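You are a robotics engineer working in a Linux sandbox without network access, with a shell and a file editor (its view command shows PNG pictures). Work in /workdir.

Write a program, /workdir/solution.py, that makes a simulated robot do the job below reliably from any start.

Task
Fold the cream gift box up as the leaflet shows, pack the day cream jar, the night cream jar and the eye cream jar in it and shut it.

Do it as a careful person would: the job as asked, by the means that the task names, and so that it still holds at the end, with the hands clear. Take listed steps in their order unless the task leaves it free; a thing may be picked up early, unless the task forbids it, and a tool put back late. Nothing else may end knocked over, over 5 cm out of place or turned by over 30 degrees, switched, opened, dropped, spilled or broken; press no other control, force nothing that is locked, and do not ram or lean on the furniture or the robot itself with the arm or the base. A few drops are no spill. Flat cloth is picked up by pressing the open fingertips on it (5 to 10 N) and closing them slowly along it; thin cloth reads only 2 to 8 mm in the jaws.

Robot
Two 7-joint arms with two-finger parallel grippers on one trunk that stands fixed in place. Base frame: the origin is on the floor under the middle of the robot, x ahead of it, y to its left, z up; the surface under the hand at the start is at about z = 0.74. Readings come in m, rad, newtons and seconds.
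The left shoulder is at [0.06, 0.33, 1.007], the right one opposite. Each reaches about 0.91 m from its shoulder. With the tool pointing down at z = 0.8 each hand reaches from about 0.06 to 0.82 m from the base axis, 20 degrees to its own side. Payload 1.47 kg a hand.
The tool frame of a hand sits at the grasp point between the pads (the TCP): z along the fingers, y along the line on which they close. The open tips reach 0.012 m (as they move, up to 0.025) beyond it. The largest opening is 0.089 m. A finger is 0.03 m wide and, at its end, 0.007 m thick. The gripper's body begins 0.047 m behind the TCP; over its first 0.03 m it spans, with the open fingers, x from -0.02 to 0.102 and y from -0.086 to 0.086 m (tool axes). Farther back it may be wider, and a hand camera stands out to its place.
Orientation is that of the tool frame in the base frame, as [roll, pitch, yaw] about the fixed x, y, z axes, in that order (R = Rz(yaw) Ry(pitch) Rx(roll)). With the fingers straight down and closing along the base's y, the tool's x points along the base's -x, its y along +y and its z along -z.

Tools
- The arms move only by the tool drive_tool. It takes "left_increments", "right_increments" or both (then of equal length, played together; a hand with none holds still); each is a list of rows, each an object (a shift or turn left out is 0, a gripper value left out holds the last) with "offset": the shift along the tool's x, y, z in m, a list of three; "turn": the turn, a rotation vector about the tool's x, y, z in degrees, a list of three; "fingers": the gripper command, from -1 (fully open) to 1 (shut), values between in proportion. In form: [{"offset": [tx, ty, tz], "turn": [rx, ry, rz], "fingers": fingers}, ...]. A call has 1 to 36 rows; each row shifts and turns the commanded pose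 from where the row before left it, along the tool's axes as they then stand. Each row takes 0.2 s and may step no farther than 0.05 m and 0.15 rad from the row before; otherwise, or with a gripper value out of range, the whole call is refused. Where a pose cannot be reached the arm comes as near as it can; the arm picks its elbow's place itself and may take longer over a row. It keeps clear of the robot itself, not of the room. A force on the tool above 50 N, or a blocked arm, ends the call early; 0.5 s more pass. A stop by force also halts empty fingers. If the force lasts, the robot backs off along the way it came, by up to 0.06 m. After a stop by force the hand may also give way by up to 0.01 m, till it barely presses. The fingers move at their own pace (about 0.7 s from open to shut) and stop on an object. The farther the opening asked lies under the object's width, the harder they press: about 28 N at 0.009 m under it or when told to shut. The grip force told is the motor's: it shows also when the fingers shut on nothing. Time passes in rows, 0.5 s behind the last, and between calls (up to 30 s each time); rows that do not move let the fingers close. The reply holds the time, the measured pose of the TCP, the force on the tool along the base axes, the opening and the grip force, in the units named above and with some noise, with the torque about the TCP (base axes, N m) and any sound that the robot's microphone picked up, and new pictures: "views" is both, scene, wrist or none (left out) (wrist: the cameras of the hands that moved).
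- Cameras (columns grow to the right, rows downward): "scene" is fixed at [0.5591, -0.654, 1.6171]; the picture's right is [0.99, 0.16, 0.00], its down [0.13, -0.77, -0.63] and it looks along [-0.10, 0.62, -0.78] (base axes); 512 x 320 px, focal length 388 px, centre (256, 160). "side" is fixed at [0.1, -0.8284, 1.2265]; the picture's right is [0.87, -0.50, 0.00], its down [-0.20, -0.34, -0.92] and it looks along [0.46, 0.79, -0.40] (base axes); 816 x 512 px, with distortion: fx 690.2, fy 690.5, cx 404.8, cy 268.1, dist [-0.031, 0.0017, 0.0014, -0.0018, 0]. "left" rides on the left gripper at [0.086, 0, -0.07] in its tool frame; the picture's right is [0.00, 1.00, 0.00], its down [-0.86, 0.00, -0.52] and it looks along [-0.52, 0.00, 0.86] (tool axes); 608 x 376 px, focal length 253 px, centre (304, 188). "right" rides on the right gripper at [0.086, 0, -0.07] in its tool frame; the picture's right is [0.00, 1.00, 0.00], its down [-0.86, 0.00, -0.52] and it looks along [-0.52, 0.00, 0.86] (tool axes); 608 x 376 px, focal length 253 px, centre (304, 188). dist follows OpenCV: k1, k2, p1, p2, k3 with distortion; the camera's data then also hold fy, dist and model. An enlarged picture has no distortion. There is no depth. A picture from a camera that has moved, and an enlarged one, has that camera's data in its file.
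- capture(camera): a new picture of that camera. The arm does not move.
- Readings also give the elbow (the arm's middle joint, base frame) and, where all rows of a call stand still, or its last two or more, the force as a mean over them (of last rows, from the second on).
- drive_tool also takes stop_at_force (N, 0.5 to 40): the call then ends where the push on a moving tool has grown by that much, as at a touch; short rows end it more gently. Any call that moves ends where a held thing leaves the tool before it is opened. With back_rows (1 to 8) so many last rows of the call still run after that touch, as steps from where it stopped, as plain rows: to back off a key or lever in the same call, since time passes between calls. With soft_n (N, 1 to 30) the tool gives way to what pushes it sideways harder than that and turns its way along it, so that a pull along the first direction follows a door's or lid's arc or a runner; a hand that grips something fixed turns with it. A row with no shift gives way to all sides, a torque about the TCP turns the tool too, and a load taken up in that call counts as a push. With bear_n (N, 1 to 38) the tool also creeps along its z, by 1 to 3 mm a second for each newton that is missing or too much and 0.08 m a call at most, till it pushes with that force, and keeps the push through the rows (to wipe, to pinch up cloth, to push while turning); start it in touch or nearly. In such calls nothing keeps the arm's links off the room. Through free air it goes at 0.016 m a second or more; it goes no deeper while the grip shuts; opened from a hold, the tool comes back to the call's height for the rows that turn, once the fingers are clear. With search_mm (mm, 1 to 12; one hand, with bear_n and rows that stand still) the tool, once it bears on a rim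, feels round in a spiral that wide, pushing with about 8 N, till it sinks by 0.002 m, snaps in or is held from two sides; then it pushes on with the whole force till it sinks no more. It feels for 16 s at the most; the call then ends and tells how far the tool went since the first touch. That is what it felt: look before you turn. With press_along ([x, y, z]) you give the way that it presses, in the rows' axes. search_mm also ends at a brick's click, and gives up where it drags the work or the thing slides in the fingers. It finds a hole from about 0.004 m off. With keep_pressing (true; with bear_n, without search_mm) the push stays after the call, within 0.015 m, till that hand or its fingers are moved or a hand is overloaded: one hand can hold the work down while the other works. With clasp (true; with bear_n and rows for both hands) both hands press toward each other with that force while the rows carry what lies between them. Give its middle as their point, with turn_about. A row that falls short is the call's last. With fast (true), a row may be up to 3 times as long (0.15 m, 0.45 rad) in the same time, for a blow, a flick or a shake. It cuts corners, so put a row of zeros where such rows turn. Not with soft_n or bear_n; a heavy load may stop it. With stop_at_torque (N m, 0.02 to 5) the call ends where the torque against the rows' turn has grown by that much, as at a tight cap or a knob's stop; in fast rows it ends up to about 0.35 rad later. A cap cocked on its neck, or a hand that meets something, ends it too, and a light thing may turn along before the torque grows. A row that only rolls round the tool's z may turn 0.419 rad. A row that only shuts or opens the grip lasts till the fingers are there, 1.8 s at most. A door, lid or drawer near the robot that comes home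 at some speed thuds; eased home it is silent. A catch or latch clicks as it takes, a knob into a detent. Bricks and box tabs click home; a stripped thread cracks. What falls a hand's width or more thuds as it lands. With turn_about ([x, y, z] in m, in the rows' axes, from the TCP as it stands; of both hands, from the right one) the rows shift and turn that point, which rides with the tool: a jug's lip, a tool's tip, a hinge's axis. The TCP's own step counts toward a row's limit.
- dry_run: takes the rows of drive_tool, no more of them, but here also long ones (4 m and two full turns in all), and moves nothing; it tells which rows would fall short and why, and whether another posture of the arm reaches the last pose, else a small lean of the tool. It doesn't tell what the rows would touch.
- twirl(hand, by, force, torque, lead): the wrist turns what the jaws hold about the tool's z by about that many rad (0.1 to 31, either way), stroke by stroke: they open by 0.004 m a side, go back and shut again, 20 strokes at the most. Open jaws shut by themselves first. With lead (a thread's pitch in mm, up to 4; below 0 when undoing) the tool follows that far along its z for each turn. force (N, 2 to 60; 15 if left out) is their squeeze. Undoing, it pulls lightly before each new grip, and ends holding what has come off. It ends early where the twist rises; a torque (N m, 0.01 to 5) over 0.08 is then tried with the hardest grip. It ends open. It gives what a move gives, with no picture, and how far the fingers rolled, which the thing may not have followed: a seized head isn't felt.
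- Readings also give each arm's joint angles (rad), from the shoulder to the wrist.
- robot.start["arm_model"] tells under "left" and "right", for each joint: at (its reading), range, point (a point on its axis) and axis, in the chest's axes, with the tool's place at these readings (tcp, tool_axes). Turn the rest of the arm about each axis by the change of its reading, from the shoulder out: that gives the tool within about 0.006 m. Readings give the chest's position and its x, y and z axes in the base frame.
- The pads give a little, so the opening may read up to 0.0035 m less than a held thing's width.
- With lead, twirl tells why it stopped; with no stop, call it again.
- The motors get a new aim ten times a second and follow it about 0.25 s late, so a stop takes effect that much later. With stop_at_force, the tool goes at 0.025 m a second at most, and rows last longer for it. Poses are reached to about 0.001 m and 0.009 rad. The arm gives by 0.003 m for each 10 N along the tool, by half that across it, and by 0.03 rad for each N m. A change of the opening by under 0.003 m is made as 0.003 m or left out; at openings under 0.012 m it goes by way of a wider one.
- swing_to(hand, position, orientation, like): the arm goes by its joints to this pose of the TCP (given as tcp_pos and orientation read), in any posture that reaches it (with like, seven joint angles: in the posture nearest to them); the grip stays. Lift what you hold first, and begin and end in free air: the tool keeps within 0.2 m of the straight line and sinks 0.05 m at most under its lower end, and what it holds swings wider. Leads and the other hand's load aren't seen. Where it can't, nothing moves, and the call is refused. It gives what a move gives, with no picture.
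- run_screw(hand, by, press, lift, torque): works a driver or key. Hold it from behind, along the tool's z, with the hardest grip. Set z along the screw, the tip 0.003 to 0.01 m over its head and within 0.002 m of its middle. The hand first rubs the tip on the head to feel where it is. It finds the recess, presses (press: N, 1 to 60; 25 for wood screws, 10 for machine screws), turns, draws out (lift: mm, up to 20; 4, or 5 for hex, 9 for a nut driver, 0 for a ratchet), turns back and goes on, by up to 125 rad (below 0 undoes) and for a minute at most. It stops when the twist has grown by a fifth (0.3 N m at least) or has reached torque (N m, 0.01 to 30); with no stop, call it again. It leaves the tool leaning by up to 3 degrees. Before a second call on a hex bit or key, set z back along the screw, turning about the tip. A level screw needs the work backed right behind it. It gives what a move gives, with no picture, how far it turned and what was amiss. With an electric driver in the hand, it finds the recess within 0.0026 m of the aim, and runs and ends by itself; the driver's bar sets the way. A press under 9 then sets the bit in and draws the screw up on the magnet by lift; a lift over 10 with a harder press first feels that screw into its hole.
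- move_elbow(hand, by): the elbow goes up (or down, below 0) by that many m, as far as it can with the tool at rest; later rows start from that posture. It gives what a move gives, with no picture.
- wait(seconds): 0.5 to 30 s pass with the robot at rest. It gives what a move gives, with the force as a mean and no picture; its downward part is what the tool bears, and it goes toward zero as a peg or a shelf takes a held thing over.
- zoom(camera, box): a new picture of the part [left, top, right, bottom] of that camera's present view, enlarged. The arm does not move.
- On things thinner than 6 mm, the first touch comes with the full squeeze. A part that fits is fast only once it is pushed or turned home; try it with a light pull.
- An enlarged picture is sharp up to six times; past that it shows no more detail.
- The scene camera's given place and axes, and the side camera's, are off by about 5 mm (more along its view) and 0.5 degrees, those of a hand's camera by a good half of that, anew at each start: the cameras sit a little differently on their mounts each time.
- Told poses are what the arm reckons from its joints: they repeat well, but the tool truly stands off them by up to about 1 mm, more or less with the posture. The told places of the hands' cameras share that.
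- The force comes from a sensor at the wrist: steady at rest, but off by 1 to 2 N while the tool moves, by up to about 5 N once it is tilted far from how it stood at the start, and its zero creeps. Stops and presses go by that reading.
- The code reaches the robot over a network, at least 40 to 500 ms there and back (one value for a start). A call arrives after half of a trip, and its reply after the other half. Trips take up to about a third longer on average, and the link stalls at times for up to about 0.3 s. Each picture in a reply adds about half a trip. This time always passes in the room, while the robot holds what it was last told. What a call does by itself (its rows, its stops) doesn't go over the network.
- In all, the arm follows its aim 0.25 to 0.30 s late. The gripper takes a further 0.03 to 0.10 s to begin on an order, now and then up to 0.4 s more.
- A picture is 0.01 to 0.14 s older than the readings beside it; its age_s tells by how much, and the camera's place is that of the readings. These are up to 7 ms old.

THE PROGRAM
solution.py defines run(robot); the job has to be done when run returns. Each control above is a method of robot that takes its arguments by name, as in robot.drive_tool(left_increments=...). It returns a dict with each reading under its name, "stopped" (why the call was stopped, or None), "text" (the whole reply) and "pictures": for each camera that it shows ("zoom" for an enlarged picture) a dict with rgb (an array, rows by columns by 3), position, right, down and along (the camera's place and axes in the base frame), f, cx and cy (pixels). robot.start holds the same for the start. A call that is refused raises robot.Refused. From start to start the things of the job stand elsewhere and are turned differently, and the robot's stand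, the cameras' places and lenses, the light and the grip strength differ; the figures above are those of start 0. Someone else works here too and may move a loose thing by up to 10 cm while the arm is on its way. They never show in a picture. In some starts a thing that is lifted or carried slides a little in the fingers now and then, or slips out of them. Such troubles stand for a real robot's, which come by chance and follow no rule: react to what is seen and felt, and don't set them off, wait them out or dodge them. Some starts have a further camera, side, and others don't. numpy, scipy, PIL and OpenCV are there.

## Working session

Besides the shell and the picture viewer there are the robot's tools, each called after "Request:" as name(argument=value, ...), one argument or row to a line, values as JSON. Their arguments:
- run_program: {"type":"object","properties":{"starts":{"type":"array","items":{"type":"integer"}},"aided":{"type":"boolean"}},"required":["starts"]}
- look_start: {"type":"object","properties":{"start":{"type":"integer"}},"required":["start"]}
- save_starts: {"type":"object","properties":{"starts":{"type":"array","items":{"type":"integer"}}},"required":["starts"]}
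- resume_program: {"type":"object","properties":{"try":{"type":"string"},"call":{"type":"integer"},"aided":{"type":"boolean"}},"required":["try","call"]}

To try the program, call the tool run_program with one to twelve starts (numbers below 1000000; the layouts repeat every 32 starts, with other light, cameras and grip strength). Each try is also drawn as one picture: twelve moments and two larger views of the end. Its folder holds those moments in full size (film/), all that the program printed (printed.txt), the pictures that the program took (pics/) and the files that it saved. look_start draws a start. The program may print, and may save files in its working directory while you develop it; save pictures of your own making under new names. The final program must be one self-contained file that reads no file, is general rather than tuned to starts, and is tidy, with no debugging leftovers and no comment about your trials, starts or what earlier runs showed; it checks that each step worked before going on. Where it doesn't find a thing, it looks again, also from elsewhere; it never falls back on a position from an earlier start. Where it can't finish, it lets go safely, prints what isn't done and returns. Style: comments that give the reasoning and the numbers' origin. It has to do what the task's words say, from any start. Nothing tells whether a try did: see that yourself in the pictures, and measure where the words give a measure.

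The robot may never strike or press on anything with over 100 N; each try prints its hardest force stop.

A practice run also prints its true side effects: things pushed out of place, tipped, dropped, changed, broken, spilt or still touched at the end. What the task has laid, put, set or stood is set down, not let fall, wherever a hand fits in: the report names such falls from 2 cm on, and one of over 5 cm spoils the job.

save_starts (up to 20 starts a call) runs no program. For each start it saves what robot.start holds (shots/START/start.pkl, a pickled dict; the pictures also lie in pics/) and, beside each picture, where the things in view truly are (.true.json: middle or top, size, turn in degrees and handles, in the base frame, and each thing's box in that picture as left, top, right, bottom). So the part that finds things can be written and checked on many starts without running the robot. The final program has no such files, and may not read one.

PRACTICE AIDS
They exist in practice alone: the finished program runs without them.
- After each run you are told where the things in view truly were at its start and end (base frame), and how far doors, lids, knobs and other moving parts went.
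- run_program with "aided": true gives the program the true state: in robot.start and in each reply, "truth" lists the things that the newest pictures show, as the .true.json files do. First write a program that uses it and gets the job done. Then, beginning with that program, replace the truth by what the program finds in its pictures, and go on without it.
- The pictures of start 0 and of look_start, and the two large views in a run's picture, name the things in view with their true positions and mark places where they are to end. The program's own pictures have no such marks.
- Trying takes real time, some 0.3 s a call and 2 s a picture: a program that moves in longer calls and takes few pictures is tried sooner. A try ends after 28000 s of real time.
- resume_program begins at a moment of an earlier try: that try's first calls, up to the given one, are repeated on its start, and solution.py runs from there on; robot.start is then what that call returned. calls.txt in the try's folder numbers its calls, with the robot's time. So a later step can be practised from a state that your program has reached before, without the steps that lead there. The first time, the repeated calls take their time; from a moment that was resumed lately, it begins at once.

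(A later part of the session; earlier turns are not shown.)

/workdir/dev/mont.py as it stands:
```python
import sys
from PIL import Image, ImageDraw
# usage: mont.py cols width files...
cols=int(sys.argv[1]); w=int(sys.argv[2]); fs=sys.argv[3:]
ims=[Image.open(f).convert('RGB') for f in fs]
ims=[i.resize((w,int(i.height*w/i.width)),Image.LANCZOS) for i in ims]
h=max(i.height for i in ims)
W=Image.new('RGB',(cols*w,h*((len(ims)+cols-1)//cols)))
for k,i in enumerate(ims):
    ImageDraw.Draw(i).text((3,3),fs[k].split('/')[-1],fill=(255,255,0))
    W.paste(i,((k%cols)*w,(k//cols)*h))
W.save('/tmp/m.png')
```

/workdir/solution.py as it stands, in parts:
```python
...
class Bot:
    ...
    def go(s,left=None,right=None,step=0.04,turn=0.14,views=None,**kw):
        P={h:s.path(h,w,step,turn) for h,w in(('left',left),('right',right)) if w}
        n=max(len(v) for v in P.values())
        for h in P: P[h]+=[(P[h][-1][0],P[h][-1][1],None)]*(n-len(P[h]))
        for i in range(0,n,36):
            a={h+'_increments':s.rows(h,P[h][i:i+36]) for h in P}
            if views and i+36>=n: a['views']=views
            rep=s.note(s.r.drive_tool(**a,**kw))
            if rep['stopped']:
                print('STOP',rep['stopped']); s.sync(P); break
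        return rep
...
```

View /workdir/start0/pics/000_scene.png

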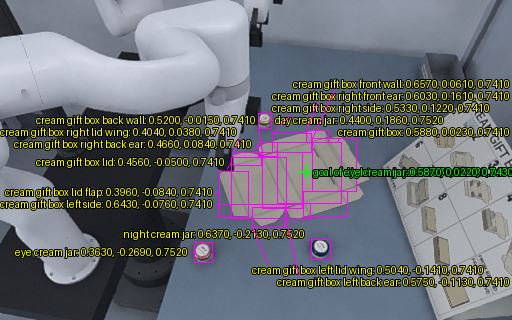

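View /workdir/start0/pics/000_side.png

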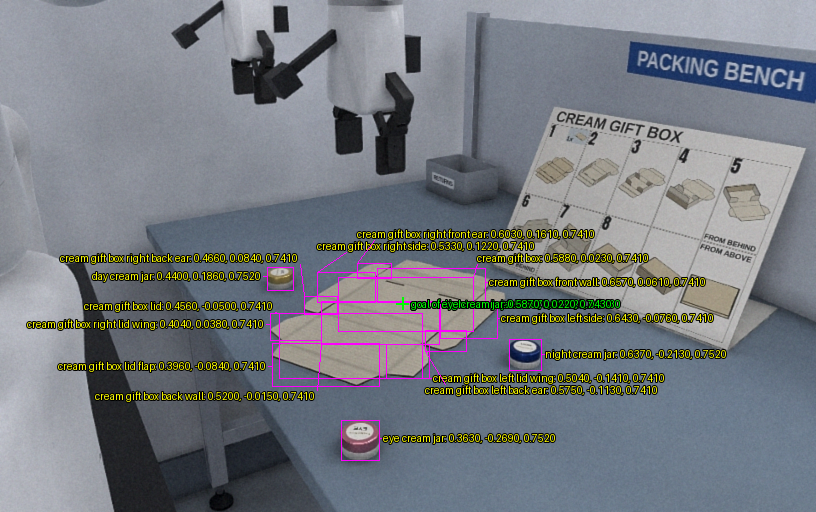

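```bash
cd /workdir; cat shots/0/pics/000_scene.true.json | python3 -c "
import json,sys
d=json.load(sys.stdin)
for t in (d if isinstance(d,list) else d.get('things',d)): print(t)
"; ls runs/003_start0/pics runs/004_start0/pics; python3 -c "
import pickle
s=pickle.load(open('shots/0/start.pkl','rb'))
print(s.keys()); print(s['arm_model']); print(s['text'])"
```

```text
{'name': 'cream gift box', 'centre': [0.588, 0.023, 0.741], 'size': [0.183, 0.113, 0.003], 'yaw': 119.0, 'tilt': 0, 'foot_top_z': [0.74, 0.743], 'box': [277, 142, 341, 203]}
{'name': 'day cream jar', 'centre': [0.44, 0.186, 0.752], 'size': [0.042, 0.042, 0.024], 'yaw': 67.0, 'tilt': 0, 'foot_top_z': [0.74, 0.764], 'box': [258, 113, 271, 128]}
{'name': 'cream gift box inside', 'top': [0.587, 0.022, 0.743], 'size': [0.156, 0.076], 'yaw': 119.0}
{'name': 'night cream jar', 'centre': [0.637, -0.213, 0.752], 'size': [0.042, 0.042, 0.024], 'yaw': 129.0, 'tilt': 0, 'foot_top_z': [0.74, 0.764], 'box': [311, 239, 330, 259]}
{'name': 'eye cream jar', 'centre': [0.363, -0.269, 0.752], 'size': [0.042, 0.042, 0.024], 'yaw': 146.0, 'tilt': 0, 'foot_top_z': [0.74, 0.764], 'box': [194, 242, 212, 262]}
{'name': 'cream gift box left lid wing', 'centre': [0.504, -0.141, 0.741], 'handles': [[0.501, -0.156, 0.741]], 'moves': 'turns', 'axis': [-0.87, -0.49, 0.0], 'pivot': [0.498, -0.126, 0.741], 'now': 0.0, 'shut_open': [90.0, 0.0], 'box': [252, 207, 285, 227]}
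{'name': 'cream gift box lid flap', 'centre': [0.396, -0.084, 0.741], 'handles': [[0.388, -0.088, 0.741]], 'moves': 'turns', 'axis': [-0.49, 0.87, 0.0], 'pivot': [0.411, -0.075, 0.741], 'now': 0.0, 'shut_open': [90.0, 0.0], 'box': [219, 171, 248, 217]}
{'name': 'cream gift box lid', 'centre': [0.456, -0.05, 0.741], 'moves': 'turns', 'axis': [-0.49, 0.87, 0.0], 'pivot': [0.501, -0.025, 0.741], 'now': -0.0, 'shut_open': [90.0, 0.0], 'box': [231, 157, 286, 218]}
{'name': 'cream gift box right back ear', 'centre': [0.466, 0.084, 0.741], 'handles': [[0.452, 0.072, 0.741]], 'moves': 'turns', 'axis': [-0.49, 0.87, 0.0], 'pivot': [0.486, 0.097, 0.741], 'now': 0.0, 'shut_open': [90.0, 0.0], 'box': [258, 142, 277, 156]}
{'name': 'cream gift box left back ear', 'centre': [0.575, -0.113, 0.741], 'handles': [[0.555, -0.114, 0.741]], 'moves': 'turns', 'axis': [-0.49, 0.87, 0.0], 'pivot': [0.597, -0.102, 0.741], 'now': 0.0, 'shut_open': [90.0, 0.0], 'box': [286, 203, 310, 219]}
{'name': 'cream gift box right side', 'centre': [0.533, 0.122, 0.741], 'moves': 'turns', 'axis': [0.87, 0.49, 0.0], 'pivot': [0.544, 0.103, 0.741], 'now': 0.0, 'shut_open': [90.0, 0.0], 'box': [272, 133, 311, 152]}
{'name': 'cream gift box right lid wing', 'centre': [0.404, 0.038, 0.741], 'handles': [[0.39, 0.043, 0.741]], 'moves': 'turns', 'axis': [0.87, 0.49, 0.0], 'pivot': [0.414, 0.026, 0.741], 'now': 0.0, 'shut_open': [90.0, 0.0], 'box': [233, 152, 261, 165]}
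{'name': 'cream gift box back wall', 'centre': [0.52, -0.015, 0.741], 'moves': 'turns', 'axis': [-0.49, 0.87, 0.0], 'pivot': [0.539, -0.004, 0.741], 'now': -0.0, 'shut_open': [90.0, 0.0], 'box': [262, 152, 302, 208]}
{'name': 'cream gift box right front ear', 'centre': [0.603, 0.161, 0.741], 'handles': [[0.624, 0.167, 0.741]], 'moves': 'turns', 'axis': [0.49, -0.87, 0.0], 'pivot': [0.579, 0.148, 0.741], 'now': -0.0, 'shut_open': [90.0, 0.0], 'box': [306, 130, 328, 142]}
{'name': 'cream gift box left side', 'centre': [0.643, -0.076, 0.741], 'moves': 'turns', 'axis': [-0.87, -0.49, 0.0], 'pivot': [0.633, -0.057, 0.741], 'now': 0.0, 'shut_open': [90.0, 0.0], 'box': [303, 191, 347, 216]}
{'name': 'cream gift box front wall', 'centre': [0.657, 0.061, 0.741], 'moves': 'turns', 'axis': [0.49, -0.87, 0.0], 'pivot': [0.638, 0.051, 0.741], 'now': -0.0, 'shut_open': [90.0, 0.0], 'box': [312, 138, 356, 191]}
runs/003_start0/pics:
000_left.json
000_left.png
000_right.json
000_right.png
000_scene.json
000_scene.png
000_side.json
000_side.png
001_zoom.json
001_zoom.png
002_zoom.json
002_zoom.png
003_zoom.json
003_zoom.png
004_zoom.json
004_zoom.png
005_zoom.json
005_zoom.png
006_zoom.json
006_zoom.png

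runs/004_start0/pics:
000_left.json
000_left.png
000_right.json
000_right.png
000_scene.json
000_scene.png
000_side.json
000_side.png
002_right.json
002_right.png
002_scene.json
002_scene.png
003_zoom.json
003_zoom.png
004_zoom.json
004_zoom.png
005_zoom.json
005_zoom.png
006_zoom.json
006_zoom.png
007_zoom.json
007_zoom.png
008_zoom.json
008_zoom.png
010_left.json
010_left.png
010_scene.json
010_scene.png
011_zoom.json
011_zoom.png
012_right.json
012_right.png
012_scene.json
012_scene.png
013_zoom.json
013_zoom.png
014_right.json
014_right.png
014_scene.json
014_scene.png
015_zoom.json
015_zoom.png
dict_keys(['stopped', 'text', 'time_s', 'left_tcp_pos', 'left_orientation', 'left_force', 'left_wrist_torque', 'left_width', 'left_grasp_force', 'left_joint angles', 'left_elbow', 'right_tcp_pos', 'right_orientation', 'right_force', 'right_wrist_torque', 'right_width', 'right_grasp_force', 'right_joint angles', 'right_elbow', 'chest position', 'chest axes', 'pictures', 'arm_model'])
{'left': {'at': [0.67492, -0.31625, -0.25691, 2.07502, -0.07959, 1.37392, -2.69566], 'range': [[-3.05433, 3.05433], [-2.02458, 2.05949], [-3.05433, 3.05433], [-0.05236, 3.15905], [-3.05433, 3.05433], [-1.65806, 3.10669], [-3.05433, 3.05433]], 'point': [[0.06, 0.33, 0.0], [0.06, 0.33, 0.0], [-0.0111, 0.3869, 0.2785], [0.0349, 0.3672, 0.2943], [0.3542, 0.2214, 0.3029], [0.3542, 0.2214, 0.3029], [0.4227, 0.1885, 0.2059]], 'axis': [[0.0, 0.0, -1.0], [0.6248, 0.7807, 0.0], [0.2428, -0.1943, -0.9504], [0.4159, 0.906, -0.079], [-0.8847, 0.4231, 0.1958], [0.4313, 0.9022, -0.001], [0.0007, 0.0008, 1.0]], 'slides': [False, False, False, False, False, False, False], 'tcp': [0.4226, 0.1884, 0.0561], 'tool_axes': [[-1.0, 0.0, 0.0007], [0.0, 1.0, -0.0008], [-0.0007, -0.0008, -1.0]]}, 'right': {'at': [1.46311, -0.47019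, -0.86813, 2.07939, -0.36111, 1.39155, -2.42164], 'range': [[-3.05433, 3.05433], [-2.02458, 2.05949], [-3.05433, 3.05433], [-0.05236, 3.15905], [-3.05433, 3.05433], [-1.65806, 3.10669], [-3.05433, 3.05433]], 'point': [[0.06, -0.33, 0.0], [0.06, -0.33, 0.0], [0.0457, -0.462, 0.2612], [0.0888, -0.4362, 0.2766], [0.3701, -0.2262, 0.2869], [0.3701, -0.2262, 0.2869], [0.4274, -0.1763, 0.1899]], 'axis': [[0.0, 0.0, 1.0], [-0.9942, 0.1074, 0.0], [-0.0487, -0.4504, 0.8915], [-0.5695, 0.7458, 0.3457], [0.7404, 0.6481, -0.1784], [-0.6589, 0.7522, -0.0021], [0.0013, -0.0016, -1.0]], 'slides': [False, False, False, False, False, False, False], 'tcp': [0.4276, -0.1765, 0.0401], 'tool_axes': [[-1.0, 0.0005, -0.0013], [0.0005, 1.0, -0.0016], [0.0013, -0.0016, -1.0]]}}
time_s: 0.0
left_tcp_pos: [0.4227, 0.1884, 1.0632]
left_orientation: [-3.142, 0.0, 3.142]
left_force: [0.0, 0.0, 0.0]
left_wrist_torque: [0.0, 0.0, 0.0]
left_width: 0.0888
left_grasp_force: 0.2
left_joint angles: [0.675, -0.316, -0.257, 2.075, -0.08, 1.374, -2.695]
left_elbow: [0.0351, 0.3671, 1.3012]
right_tcp_pos: [0.4274, -0.1766, 1.0472]
right_orientation: [-3.14, 0.002, 3.142]
right_force: [0.0, 0.0, 0.0]
right_wrist_torque: [0.0, 0.0, 0.0]
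right_width: 0.0888
right_grasp_force: 0.1
right_joint angles: [1.463, -0.469, -0.867, 2.079, -0.361, 1.391, -2.423]
right_elbow: [0.089, -0.4361, 1.2839]
chest position: [0.0002, -0.0001, 1.0071]
chest axes: [[1.0, -0.0002, 0.0], [0.0002, 1.0, 0.0], [0.0, 0.0, 1.0]]
```

```bash
cd /workdir; python3 dev/mont.py 3 640 runs/004_start0/pics/00[3-8]_zoom.png
```

```text
(no output)
```

View /tmp/m.png

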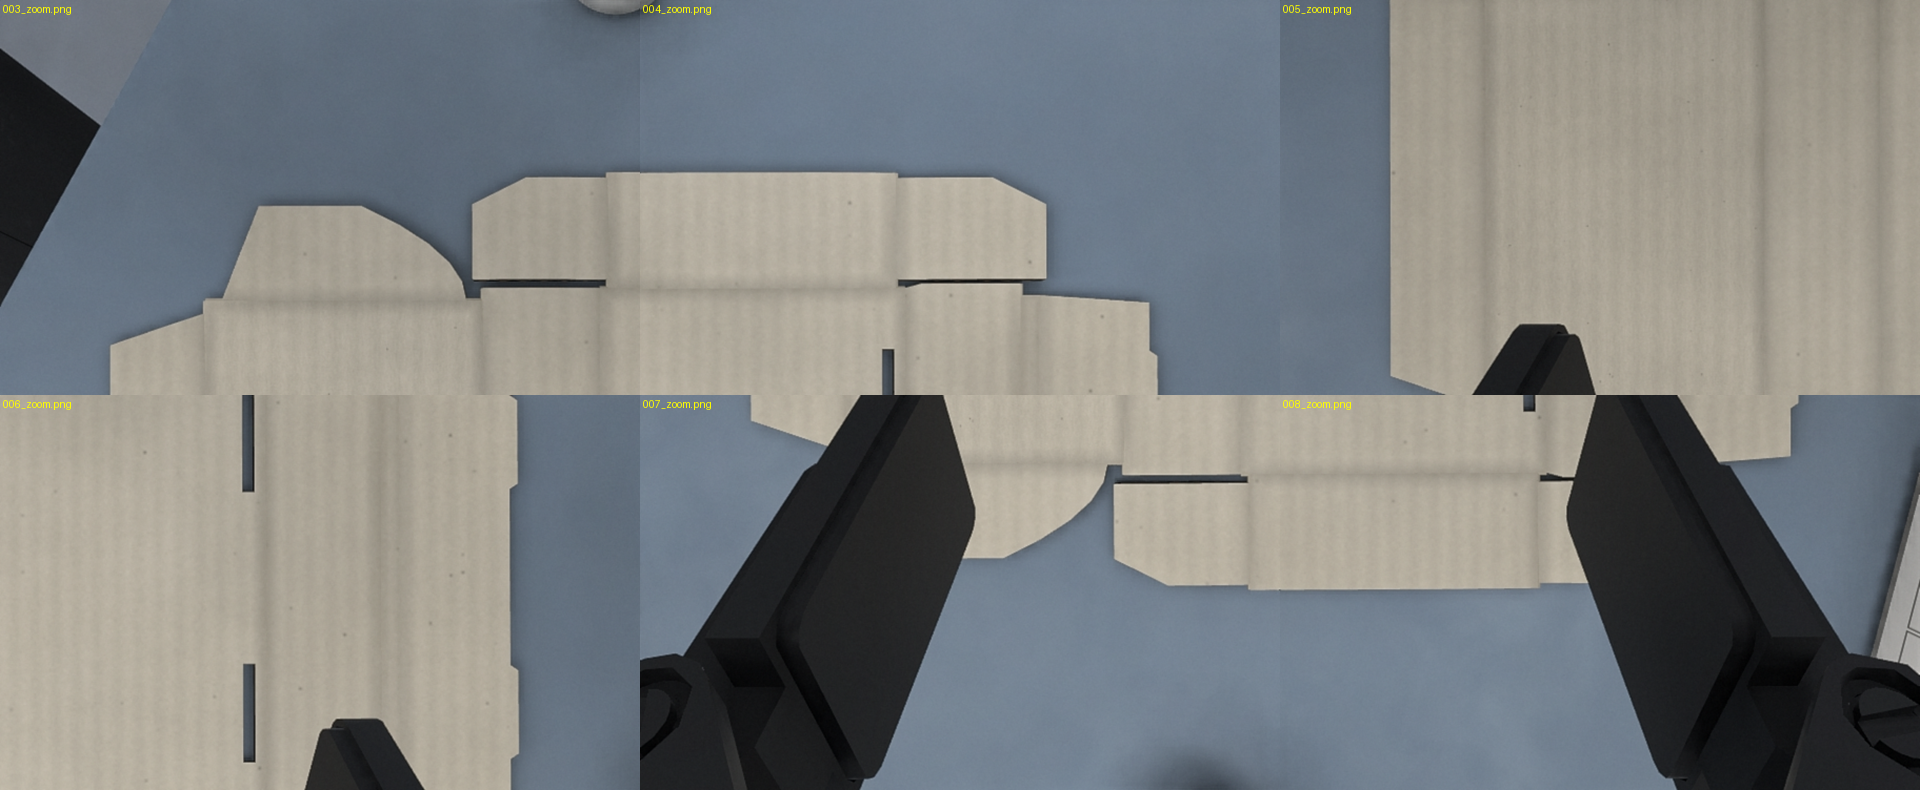

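```bash
cd /workdir; python3 dev/mont.py 2 900 runs/004_start0/pics/01[135]_zoom.png runs/004_start0/pics/010_left.png
```

```text
(no output)
```

View /tmp/m.png

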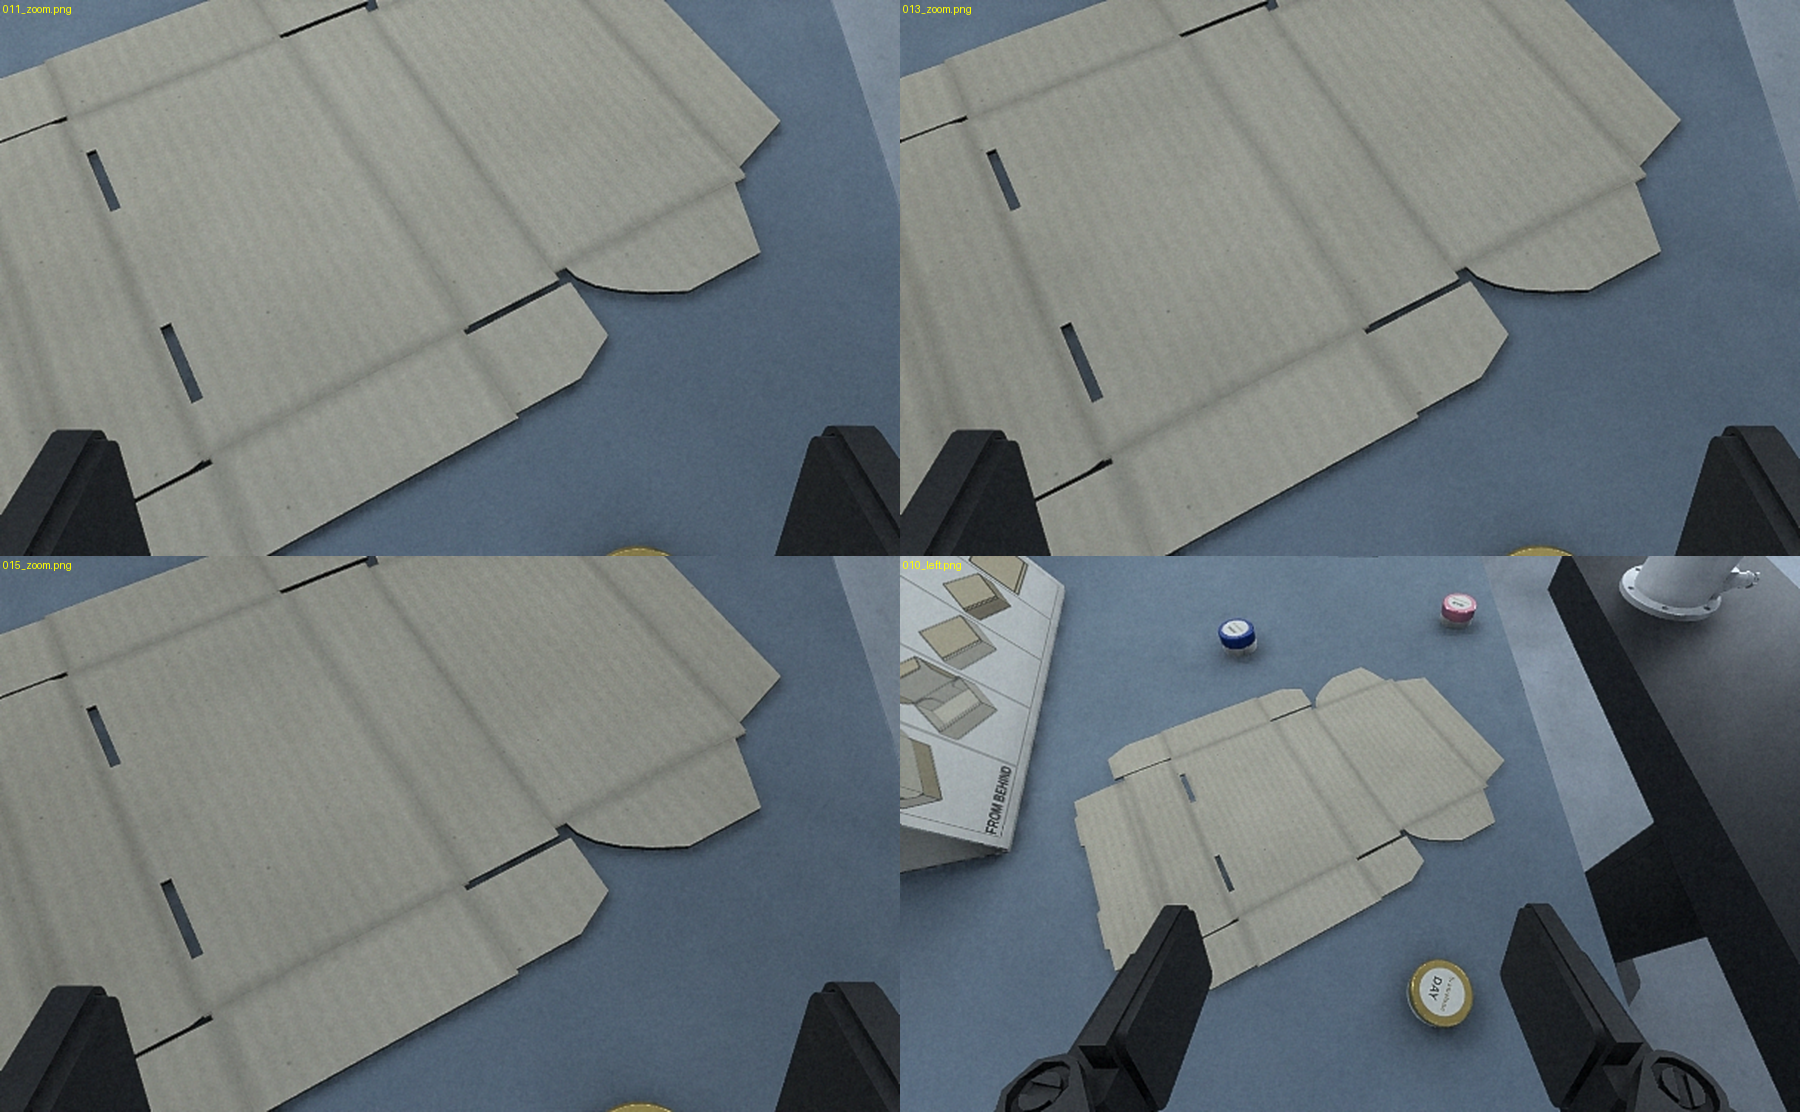

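```bash
cd /workdir; python3 dev/mont.py 3 640 runs/003_start0/pics/00[1-6]_zoom.png
```

```text
(no output)
```

View /tmp/m.png

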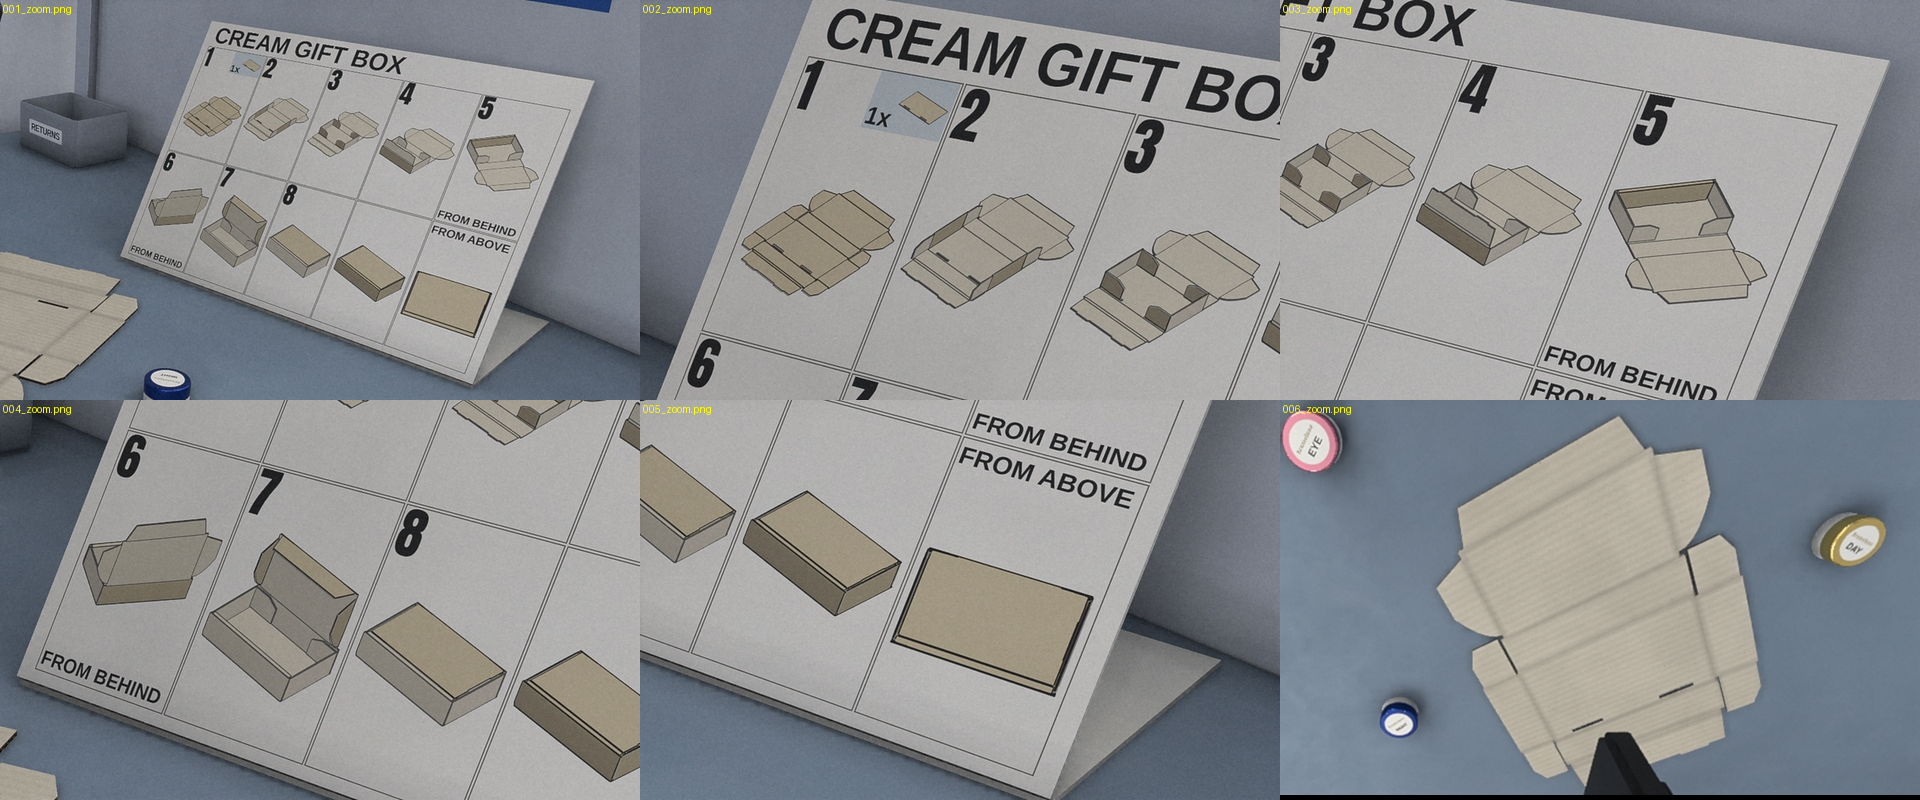

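```bash
cd /workdir; python3 - <<'E'
import json,glob
for i in range(32):
    T={}
    for f in glob.glob(f'shots/{i}/pics/*.true.json'):
        d=json.load(open(f))
        for t in (d if isinstance(d,list) else d.get('things',d)): T[t['name']]=t
    b=T.get('cream gift box')
    print(i,b and (b['centre'][:2],b['yaw']),[T[k]['centre'][:2] if k in T else None for k in('day cream jar','night cream jar','eye cream jar')])
E
cat runs/013_start23/calls.txt | head -20; cat dev/e7.py | head -40
```

```text
0 ([0.588, 0.023], 119.0) [[0.44, 0.186], [0.637, -0.213], [0.363, -0.269]]
1 ([0.586, -0.01], 20.0) [[0.436, 0.35], [0.532, -0.241], [0.697, -0.158]]
2 ([0.524, 0.054], -120.0) [[0.545, 0.281], [0.403, -0.204], [0.614, -0.222]]
3 ([0.64, -0.038], 86.0) [[0.483, 0.115], [0.704, -0.28], [0.465, -0.273]]
4 ([0.505, 0.132], 141.0) [[0.512, 0.379], [0.637, -0.219], [0.475, -0.136]]
5 ([0.579, -0.114], -60.0) [[0.642, 0.158], [0.512, -0.421], [0.726, -0.274]]
6 ([0.479, 0.13], -120.0) [[0.636, 0.419], [0.407, -0.135], [0.502, -0.288]]
7 ([0.562, -0.123], -82.0) [[0.553, 0.148], [0.769, -0.343], [0.555, -0.32]]
8 ([0.609, 0.064], -12.0) [[0.403, 0.234], [0.404, -0.142], [0.517, -0.146]]
9 ([0.456, 0.016], -127.0) [[0.503, 0.302], [0.44, -0.273], [0.421, -0.163]]
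10 ([0.468, 0.014], 96.0) [[0.596, 0.217], [0.662, -0.208], [0.389, -0.161]]
11 ([0.571, -0.011], -75.0) [[0.542, 0.2], [0.641, -0.225], [0.534, -0.275]]
12 ([0.641, 0.049], -168.0) [[0.434, 0.031], [0.715, -0.272], [0.594, -0.325]]
13 ([0.523, 0.017], -95.0) [[0.575, 0.256], [0.422, -0.286], [0.637, -0.306]]
14 ([0.556, 0.121], 79.0) [[0.572, 0.431], [0.507, -0.059], [0.674, -0.133]]
15 ([0.469, -0.003], -57.0) [[0.535, 0.266], [0.29, -0.257], [0.602, -0.198]]
16 ([0.559, 0.117], -129.0) [[0.422, 0.314], [0.468, -0.099], [0.569, -0.105]]
17 ([0.616, 0.01], 58.0) [[0.6, 0.261], [0.496, -0.369], [0.554, -0.255]]
18 ([0.583, -0.094], 117.0) [[0.52, 0.129], [0.574, -0.292], [0.699, -0.291]]
19 ([0.519, -0.091], -26.0) [[0.553, 0.19], [0.715, -0.371], [0.746, -0.196]]
20 ([0.644, -0.052], 64.0) [[0.484, 0.153], [0.604, -0.223], [0.475, -0.316]]
21 ([0.518, 0.026], -113.0) [[0.428, 0.188], [0.654, -0.18], [0.554, -0.244]]
22 ([0.559, -0.015], -77.0) [[0.62, 0.182], [0.461, -0.355], [0.686, -0.22]]
23 ([0.626, -0.03], 90.0) [[0.536, 0.225], [0.514, -0.352], [0.621, -0.249]]
24 ([0.593, 0.087], 139.0) [[0.502, 0.242], [0.503, -0.244], [0.653, -0.26]]
25 ([0.488, -0.055], 83.0) [[0.475, 0.239], [0.5, -0.335], [0.433, -0.224]]
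26 ([0.548, 0.033], -90.0) [[0.704, 0.293], [0.437, -0.138], [0.51, -0.144]]
27 ([0.622, 0.106], -140.0) [[0.536, 0.284], [0.697, -0.187], [0.733, -0.309]]
28 ([0.648, 0.088], 77.0) [[0.432, 0.379], [0.523, -0.181], [0.606, -0.308]]
29 ([0.596, -0.028], 12.0) [[0.49, 0.246], [0.597, -0.283], [0.718, -0.28]]
30 ([0.473, 0.088], -58.0) [[0.45, 0.287], [0.502, -0.211], [0.463, -0.123]]
31 ([0.446, 0.06], 66.0) [[0.646, 0.346], [0.4, -0.149], [0.543, -0.247]]
1 2.7 s drive_tool
2 3.8 s drive_tool
3 4.7 s drive_tool
4 4.9 s capture
5 6.9 s drive_tool
6 7.0 s capture
7 9.4 s drive_tool
8 9.5 s capture
9 10.6 s drive_tool
10 10.7 s capture
11 12.3 s drive_tool
12 12.4 s capture
13 15.1 s drive_tool
14 16.4 s drive_tool
15 17.4 s drive_tool
16 17.5 s capture
17 19.8 s drive_tool
18 19.9 s capture
19 30.6 s wait
20 31.6 s drive_tool
import time
def run(robot):
    t0=time.time(); print('t0',t0%10000)
    b=Bot(robot)
    c,B=flat_pose(b)
    P=lambda x,y,z:c+B@np.array([x,y,z])/1000
    def at(pt,R,off): return (pt-R@np.array(off)/1000,R)
    def look(tag):
        b.note(robot.capture(camera='scene')); c1,B1=flat_pose(b); print(tag,((c1-c)*1000).round(1),np.degrees(logr(B1@B.T))[2].round(1),b.last['left_force'],b.last['right_force'],'t',round(time.time()-t0,1),b.last['time_s'])
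    T=[0,0,12.3]
    R0=DOWN
    b.go(left=[([0.45,0.35,1.0],None)],right=[at(P(0,0,60),R0,T)+(-1,)])
    b.go(right=[at(P(0,0,6),R0,T)]); b.go(right=[at(P(0,0,-4),R0,T)]); look('press')
    b.go(right=[at(P(0,0,-4),Rz(-0.3)@R0,T)],turn=0.05); look('twist -17')
    b.go(right=[at(P(0,0,-4)+[0,0.04,0],Rz(-0.3)@R0,T)],step=0.005); look('drag y40')
    b.go(right=[at(P(0,0,-4)+[0,0.0,0],Rz(-0.3)@R0,T)],step=0.02); look('drag back fast')
    b.go(right=[at(P(0,0,60),R0,T)]); look('up')
    c,B=flat_pose(b)
    s=1 if B[1,0]>0 else -1
    T=[0,0,24.3]
    def both(a,z):
        return dict(left=[at(c+Rz(a)@B@np.array([s*115,0,z])/1000,Rz(a+0.5)@DOWN,T)+(1,)],right=[at(c+Rz(a)@B@np.array([-s*115,0,z])/1000,Rz(a-0.5)@DOWN,T)+(1,)])
    b.go(**both(0,60)); b.go(**both(0,6)); b.go(**both(0,-1)); look('press2')
    W=[both(a,-1) for a in np.linspace(0.05,0.4,8)]
    b.go(left=[w['left'][0] for w in W],right=[w['right'][0] for w in W]); look('turn 23')
    t=time.time(); robot.wait(seconds=10); print('wait10',time.time()-t)
    b.go(**both(0.4,60))
    t=time.time(); robot.wait(seconds=10); print('wait10 free',time.time()-t)
    t=time.time(); robot.capture(camera='right'); print('cap',time.time()-t); print('t1',time.time()%10000)
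```

```bash
mkdir -p /workdir/dev/src; cd /workdir/dev; cat > src/a_head.py <<'E'
import math
from dataclasses import dataclass, replace

import cv2
import numpy as np
from scipy.spatial.transform import Rotation

MM = 0.001
TABLE = 0.740
CARD = 2.9
MID = CARD / 2
WIDEST = 88.8


class Failure(Exception):
    """A step that could not be done."""


def turn_of(rotvec):
    return Rotation.from_rotvec(rotvec).as_matrix()


def rotvec_of(matrix):
    return Rotation.from_matrix(matrix).as_rotvec()


def polar(degrees):
    return np.array([math.cos(math.radians(degrees)), math.sin(math.radians(degrees))])


def wrapped(degrees):
    return (degrees + 180.0) % 360.0 - 180.0


def tip_length(opening):
    """How far the fingertips stand out beyond the TCP (mm); the linkage draws them back as it opens."""
    return float(np.interp(opening, [0, 22, 44, 60, 75, WIDEST], [24.3, 24.7, 23.5, 20.8, 17.0, 12.3]))
E
cat > src/b_motion.py <<'E'


@dataclass
class Pose:
    """A hand pointing roughly down.

    tip      the point midway between the fingertips (base frame, m)
    heading  the way to which the hand's camera stands out (degrees from the base's x)
    lean     the way to which the gripper's body leans, times the angle (degrees)
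    opening  between the pads (mm)
    """
    tip: np.ndarray
    heading: float
    lean: np.ndarray
    opening: float

    @property
    def axes(self):
        lean, heading = np.radians(self.lean), math.radians(self.heading)
        return turn_of([-lean[1], lean[0], 0.0]) @ turn_of([0.0, 0.0, heading]) @ np.diag([1.0, -1.0, -1.0])

    @property
    def tcp(self):
        return self.tip - self.axes[:, 2] * tip_length(self.opening) * MM

    def toward(self, other, share):
        return Pose(*(a + (b - a) * share for a, b in zip(vars(self).values(), vars(other).values())))

    def shifted(self, shift):
        return replace(self, tip=self.tip + np.asarray(shift, float) * MM)

    def at_height(self, height):
        return replace(self, tip=np.array([self.tip[0], self.tip[1], TABLE + height * MM]))


class Hand:
    def __init__(self, name, side):
        self.name, self.side = name, side
        self.shoulder = np.array([0.06, 0.33 * side])
        self.aim = None

    def reach(self, pose):
        wrist = pose.tip - pose.axes[:, 2] * 0.27
        return float(np.linalg.norm(wrist[:2] - self.shoulder))


class Arms:
    def __init__(self, robot):
        self.robot = robot
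        self.reply = robot.start
        self.left, self.right = Hand("left", 1), Hand("right", -1)
        self.hands = (self.left, self.right)
        for hand in self.hands:
            hand.aim = self.measured(hand)

    def measured(self, hand):
        axes = Rotation.from_euler("xyz", self.reply[hand.name + "_orientation"]).as_matrix()
        opening = self.opening(hand) if hand.aim is None else hand.aim.opening
        up = -axes[:, 2]
        lean = up[:2] / max(np.linalg.norm(up[:2]), 1e-9) * math.acos(min(up[2], 1.0))
        ahead = turn_of([lean[1], -lean[0], 0.0]) @ axes[:, 0]
        middle = -40.0 * hand.side
        heading = middle + wrapped(math.degrees(math.atan2(ahead[1], ahead[0])) - middle)
        tip = np.array(self.reply[hand.name + "_tcp_pos"]) + axes[:, 2] * tip_length(opening) * MM
        return Pose(tip, heading, np.degrees(lean), opening)

    def opening(self, hand):
        return self.reply[hand.name + "_width"] / MM

    def force(self, hand):
        return np.array(self.reply[hand.name + "_force"], float)

    def trust_readings(self, *hands):
        for hand in hands:
            hand.aim = self.measured(hand)

    @staticmethod
    def _steps(start, way, step, turn):
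        poses = []
        for goal in way:
            swing = abs(goal.heading - start.heading) + np.linalg.norm(goal.lean - start.lean)
            shift = max(np.linalg.norm(goal.tip - start.tip), np.linalg.norm(goal.tcp - start.tcp)) / MM
            count = max(1, math.ceil(shift / step - 1e-6), math.ceil(swing / turn - 1e-6))
            poses += [start.toward(goal, (i + 1) / count) for i in range(count)]
            start = goal
        return poses

    @staticmethod
    def _rows(hand, poses):
        rows = []
        for pose in poses:
            axes = hand.aim.axes
            rows.append({"offset": (axes.T @ (pose.tcp - hand.aim.tcp)).tolist(),
                         "turn": np.degrees(rotvec_of(axes.T @ pose.axes)).tolist()})
            if abs(pose.opening - hand.aim.opening) > 1e-6:
                rows[-1]["fingers"] = float(np.clip(1 - 2 * pose.opening / WIDEST, -1, 1))
            hand.aim = pose
        return rows

    def move(self, ways, step=40.0, turn=8.0, **options):
        """Drive each hand through its poses, by at most `step` mm and `turn` degrees a row."""
        plans = {hand: self._steps(hand.aim, way, step, turn) for hand, way in ways.items()}
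        count = max(map(len, plans.values()))
        for first in range(0, count, 36):
            rows = {hand.name + "_increments": self._rows(hand, [plan[min(i, len(plan) - 1)]
                                                                 for i in range(first, min(first + 36, count))])
                    for hand, plan in plans.items()}
            self.reply = self.robot.drive_tool(**rows, **options)
            if self.reply["stopped"]:
                self.trust_readings(*plans)
                return self.reply["stopped"]
        return None

    def go(self, hand, *way, **options):
        return self.move({hand: way}, **options)

    def wait(self, seconds):
        self.reply = self.robot.wait(seconds=seconds)


class Station:
    """The box's own frame, in mm from the middle of its base on the table.

    v runs toward the lid and u across, away from the robot. The blank is symmetric in u, so the
    same moves serve, mirrored, with the lid to the left (side +1) or to the right (side -1).
    """

    def __init__(self, centre, lid_angle, side):
        self.centre, self.lid_angle, self.side = np.array(centre[:2], float), lid_angle, side
        self.u_angle = wrapped(lid_angle - 90.0 * side)
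        self.plane = np.column_stack([polar(self.u_angle), polar(lid_angle)])

    def point(self, u, v, z=0.0):
        return np.array([*(self.centre + self.plane @ [u, v] * MM), TABLE + z * MM])

    def local(self, point):
        return np.array([*(self.plane.T @ (point[:2] - self.centre)), point[2] - TABLE]) / MM

    def pose(self, at, heading=0.0, lean=(0.0, 0.0), opening=0.0, pad=None):
        """The pose with the fingertips at `at`, or the lower edge of the pad that lies to the way `pad`."""
        pose = Pose(self.point(*at), self.u_angle + self.side * heading, self.plane @ lean, opening)
        if pad is not None:
            across = pose.axes[:, 1]
            pose.tip -= across * np.sign(across[:2] @ self.plane @ pad) * opening / 2 * MM
        return pose
E
cat > devlib.py <<'E'

# ---------------- dev only
import pickle, time
np.set_printoptions(precision=1, suppress=True, linewidth=200)
PIV={'back wall':(0,56.6),'front wall':(0,-56.6),'left side':(-91.5,0),'right side':(91.5,0)}
class Spy:
    def __init__(s, robot):
        s.r=robot; s.start=robot.start; s.Refused=robot.Refused; s.truth={}; s.n=0; s.note(robot.start); s.pics=0
    def note(s, rep):
        T={t['name'].replace('cream gift box ',''):t for t in rep.get('truth',[]) or []}
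        if T: s.fresh=T; s.truth.update(T)
        if rep.get('stopped'): print('  STOP call',s.n,rep['stopped'])
        for l in rep.get('text','').split('\n'):
            if any(k in l.lower() for k in('sound','click','short','heard','thud','note','could not')): print('  TEXT call',s.n,l[:300])
        return rep
    def __getattr__(s,k):
        def f(**kw):
            s.n+=1
            return s.note(getattr(s.r,k)(**kw))
        return f
    def station(s, side=None):
        t=s.truth['cream gift box']; A=[(0,0)];B=[t['centre'][:2]]
        for k,v in PIV.items():
            if k in s.fresh: A.append(v);B.append(s.fresh[k]['pivot'][:2])
        A=np.array(A)/1000;B=np.array(B); a=A-A.mean(0);c=B-B.mean(0)
        th=math.atan2((a[:,0]*c[:,1]-a[:,1]*c[:,0]).sum(),(a*c).sum()) if len(A)>3 else math.radians(t['yaw'])
        R=np.array([[math.cos(th),-math.sin(th)],[math.sin(th),math.cos(th)]])
        lid=wrapped(math.degrees(th)+90)
        return Station(B.mean(0)-R@A.mean(0),lid,side or (1 if lid>0 else -1))
    def ang(s):
        o=['right side','left side','right front ear','left front ear','right back ear','left back ear','front wall','wall top','inner wall','back wall','lid','right lid wing','left lid wing','lid flap']
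        ab=['sR','sL','feR','feL','beR','beL','fw','wt','iw','bw','lid','wR','wL','fl']
        t=s.truth['cream gift box']
        return ' '.join(f"{a}={s.fresh[k]['now']:.0f}" for a,k in zip(ab,o) if k in s.fresh and abs(s.fresh[k]['now'])>0.5)+f" | c={t['centre']} yaw={t['yaw']} tilt={t['tilt']}"
def show(arms,st,tag,*hands):
    out=f'[{arms.robot.n}] {tag}'
    for h in hands:
        m=arms.measured(h); F=arms.force(h); j=arms.reply[h.name+'_joint angles']
        out+=f" {h.name[0]}: tip{st.local(m.tip)} err{st.local(m.tip)-st.local(h.aim.tip)} F{np.r_[st.plane.T@F[:2],F[2]]} w{arms.opening(h):.0f} j7 {j[6]:.2f}"
    print(out)
def peek(arms,tag,cam='scene'):
    arms.robot.capture(camera=cam); print(f'[{arms.robot.n}] {tag}:',arms.robot.ang())
E
cat > f1.py <<'E'
def hold(arms, hand, pose, newtons=22):
    arms.go(hand, pose.shifted([0,0,12]))
    arms.go(hand, pose.shifted([0,0,1.5]), step=5)
    down = (pose.axes.T @ [0,0,-1]).tolist()
    arms.go(hand, *[hand.aim]*8, bear_n=newtons, press_along=down, keep_pressing=True)
def release(arms, hand, z=110):
    arms.go(hand, hand.aim.shifted([0,0,15]), step=5)
    arms.trust_readings(hand)
    arms.go(hand, hand.aim.at_height(z))
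def run(robot):
    robot=Spy(robot); arms=Arms(robot); st=robot.station()
    L,F=(arms.left,arms.right)[::st.side]
    # clasp by the ends
    def ends(st,gap,z):
        return {L:[st.pose((0,237+gap,z),0,(0,5),60,(0,1))],F:[st.pose((0,-146-gap,z),0,(0,-5),60,(0,-1))]}
    arms.move(ends(st,8,200),views='both'); st=robot.station(); show(arms,st,'up',L,F)
    arms.move(ends(st,8,15)); arms.move(ends(st,8,3),step=5); arms.trust_readings(L,F); show(arms,st,'low',L,F)
    arms.move(ends(st,8,-1.0),step=2); show(arms,st,'touch',L,F)
    z={h:st.local(arms.measured(h).tip)[2]-st.local(h.aim.tip)[2]-1.0 for h in(L,F)}; print(z)
    def ends2(st,gap): return {h:ends(st,gap,z[h]-0.1)[h] for h in(L,F)}
    arms.move(ends2(st,-2.5),step=2); show(arms,st,'clasp',L,F)
    goal=Station((0.54,-0.035*st.side),90*st.side,st.side)
    W=[ends2(Station(st.centre+(goal.centre-st.centre)*t,st.lid_angle+(goal.lid_angle-st.lid_angle)*t,st.side),-2.5) for t in np.linspace(0,1,15)[1:]]
    arms.move({h:[w[h][0] for w in W] for h in(L,F)}); show(arms,goal,'moved',L,F)
    arms.move(ends2(goal,5),step=4); arms.move(ends(goal,5,200),views='both'); st=robot.station(); print(robot.ang())
    # sides
    for s in (1,-1):
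        hp=st.pose((-45*s,8,CARD+3),0,(0,30),0)
        P=lambda u,z:st.pose((s*u,-4,z),-90,(5*s,0),60,(s,0))
        arms.move({L:[hp.at_height(120)],F:[P(141,120)]})
        arms.go(F,P(141,15)); arms.go(F,P(141,3),step=5); arms.trust_readings(F); arms.go(F,P(141,-1.0),step=2); show(arms,st,'touch',F)
        z0=st.local(arms.measured(F).tip)[2]-st.local(F.aim.tip)[2]-1.0-0.4
        hold(arms,L,hp); show(arms,st,'hold',L,F)
        arms.go(F,P(135,z0),P(124.7,z0),step=4); show(arms,st,'preload',L,F)
        arms.go(F,*[P(91.5+33.2*math.cos(t),z0+33.2*math.sin(t)) for t in np.radians(np.arange(5,51,5))]); show(arms,st,'lift',L,F); peek(arms,'lift','side' if 'side' in robot.start['pictures'] else 'scene')
        def arc(a,r=30): 
            c,n=polar(a); return P(91.5+r*c+MID*n,MID+r*n-MID*c)
        arms.go(F,P(104,28),*[arc(a) for a in np.arange(85,146,6)],step=5); show(arms,st,'over',L,F); peek(arms,'over')
        arms.wait(20 if s>0 else 5); show(arms,st,'held',L,F)
        arms.go(F,*[arc(a) for a in np.arange(135,60,-10)],P(115,28),P(115,110),step=15)
        release(arms,L); peek(arms,'side done'); st=robot.station()
    arms.move({L:[st.pose((0,130,220),0,opening=WIDEST)],F:[st.pose((0,-130,220),-90,opening=WIDEST)]},views='both'); print(robot.n,robot.ang())
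E
cat > b.sh <<'E'
#!/bin/bash
# usage: b.sh script.py  -> builds dev solution
cd /workdir/dev; cat src/*.py devlib.py "$@" > ../solution.py; python3 -m py_compile ../solution.py
E
chmod +x b.sh; ./b.sh f1.py
```

```text
(no output)
```

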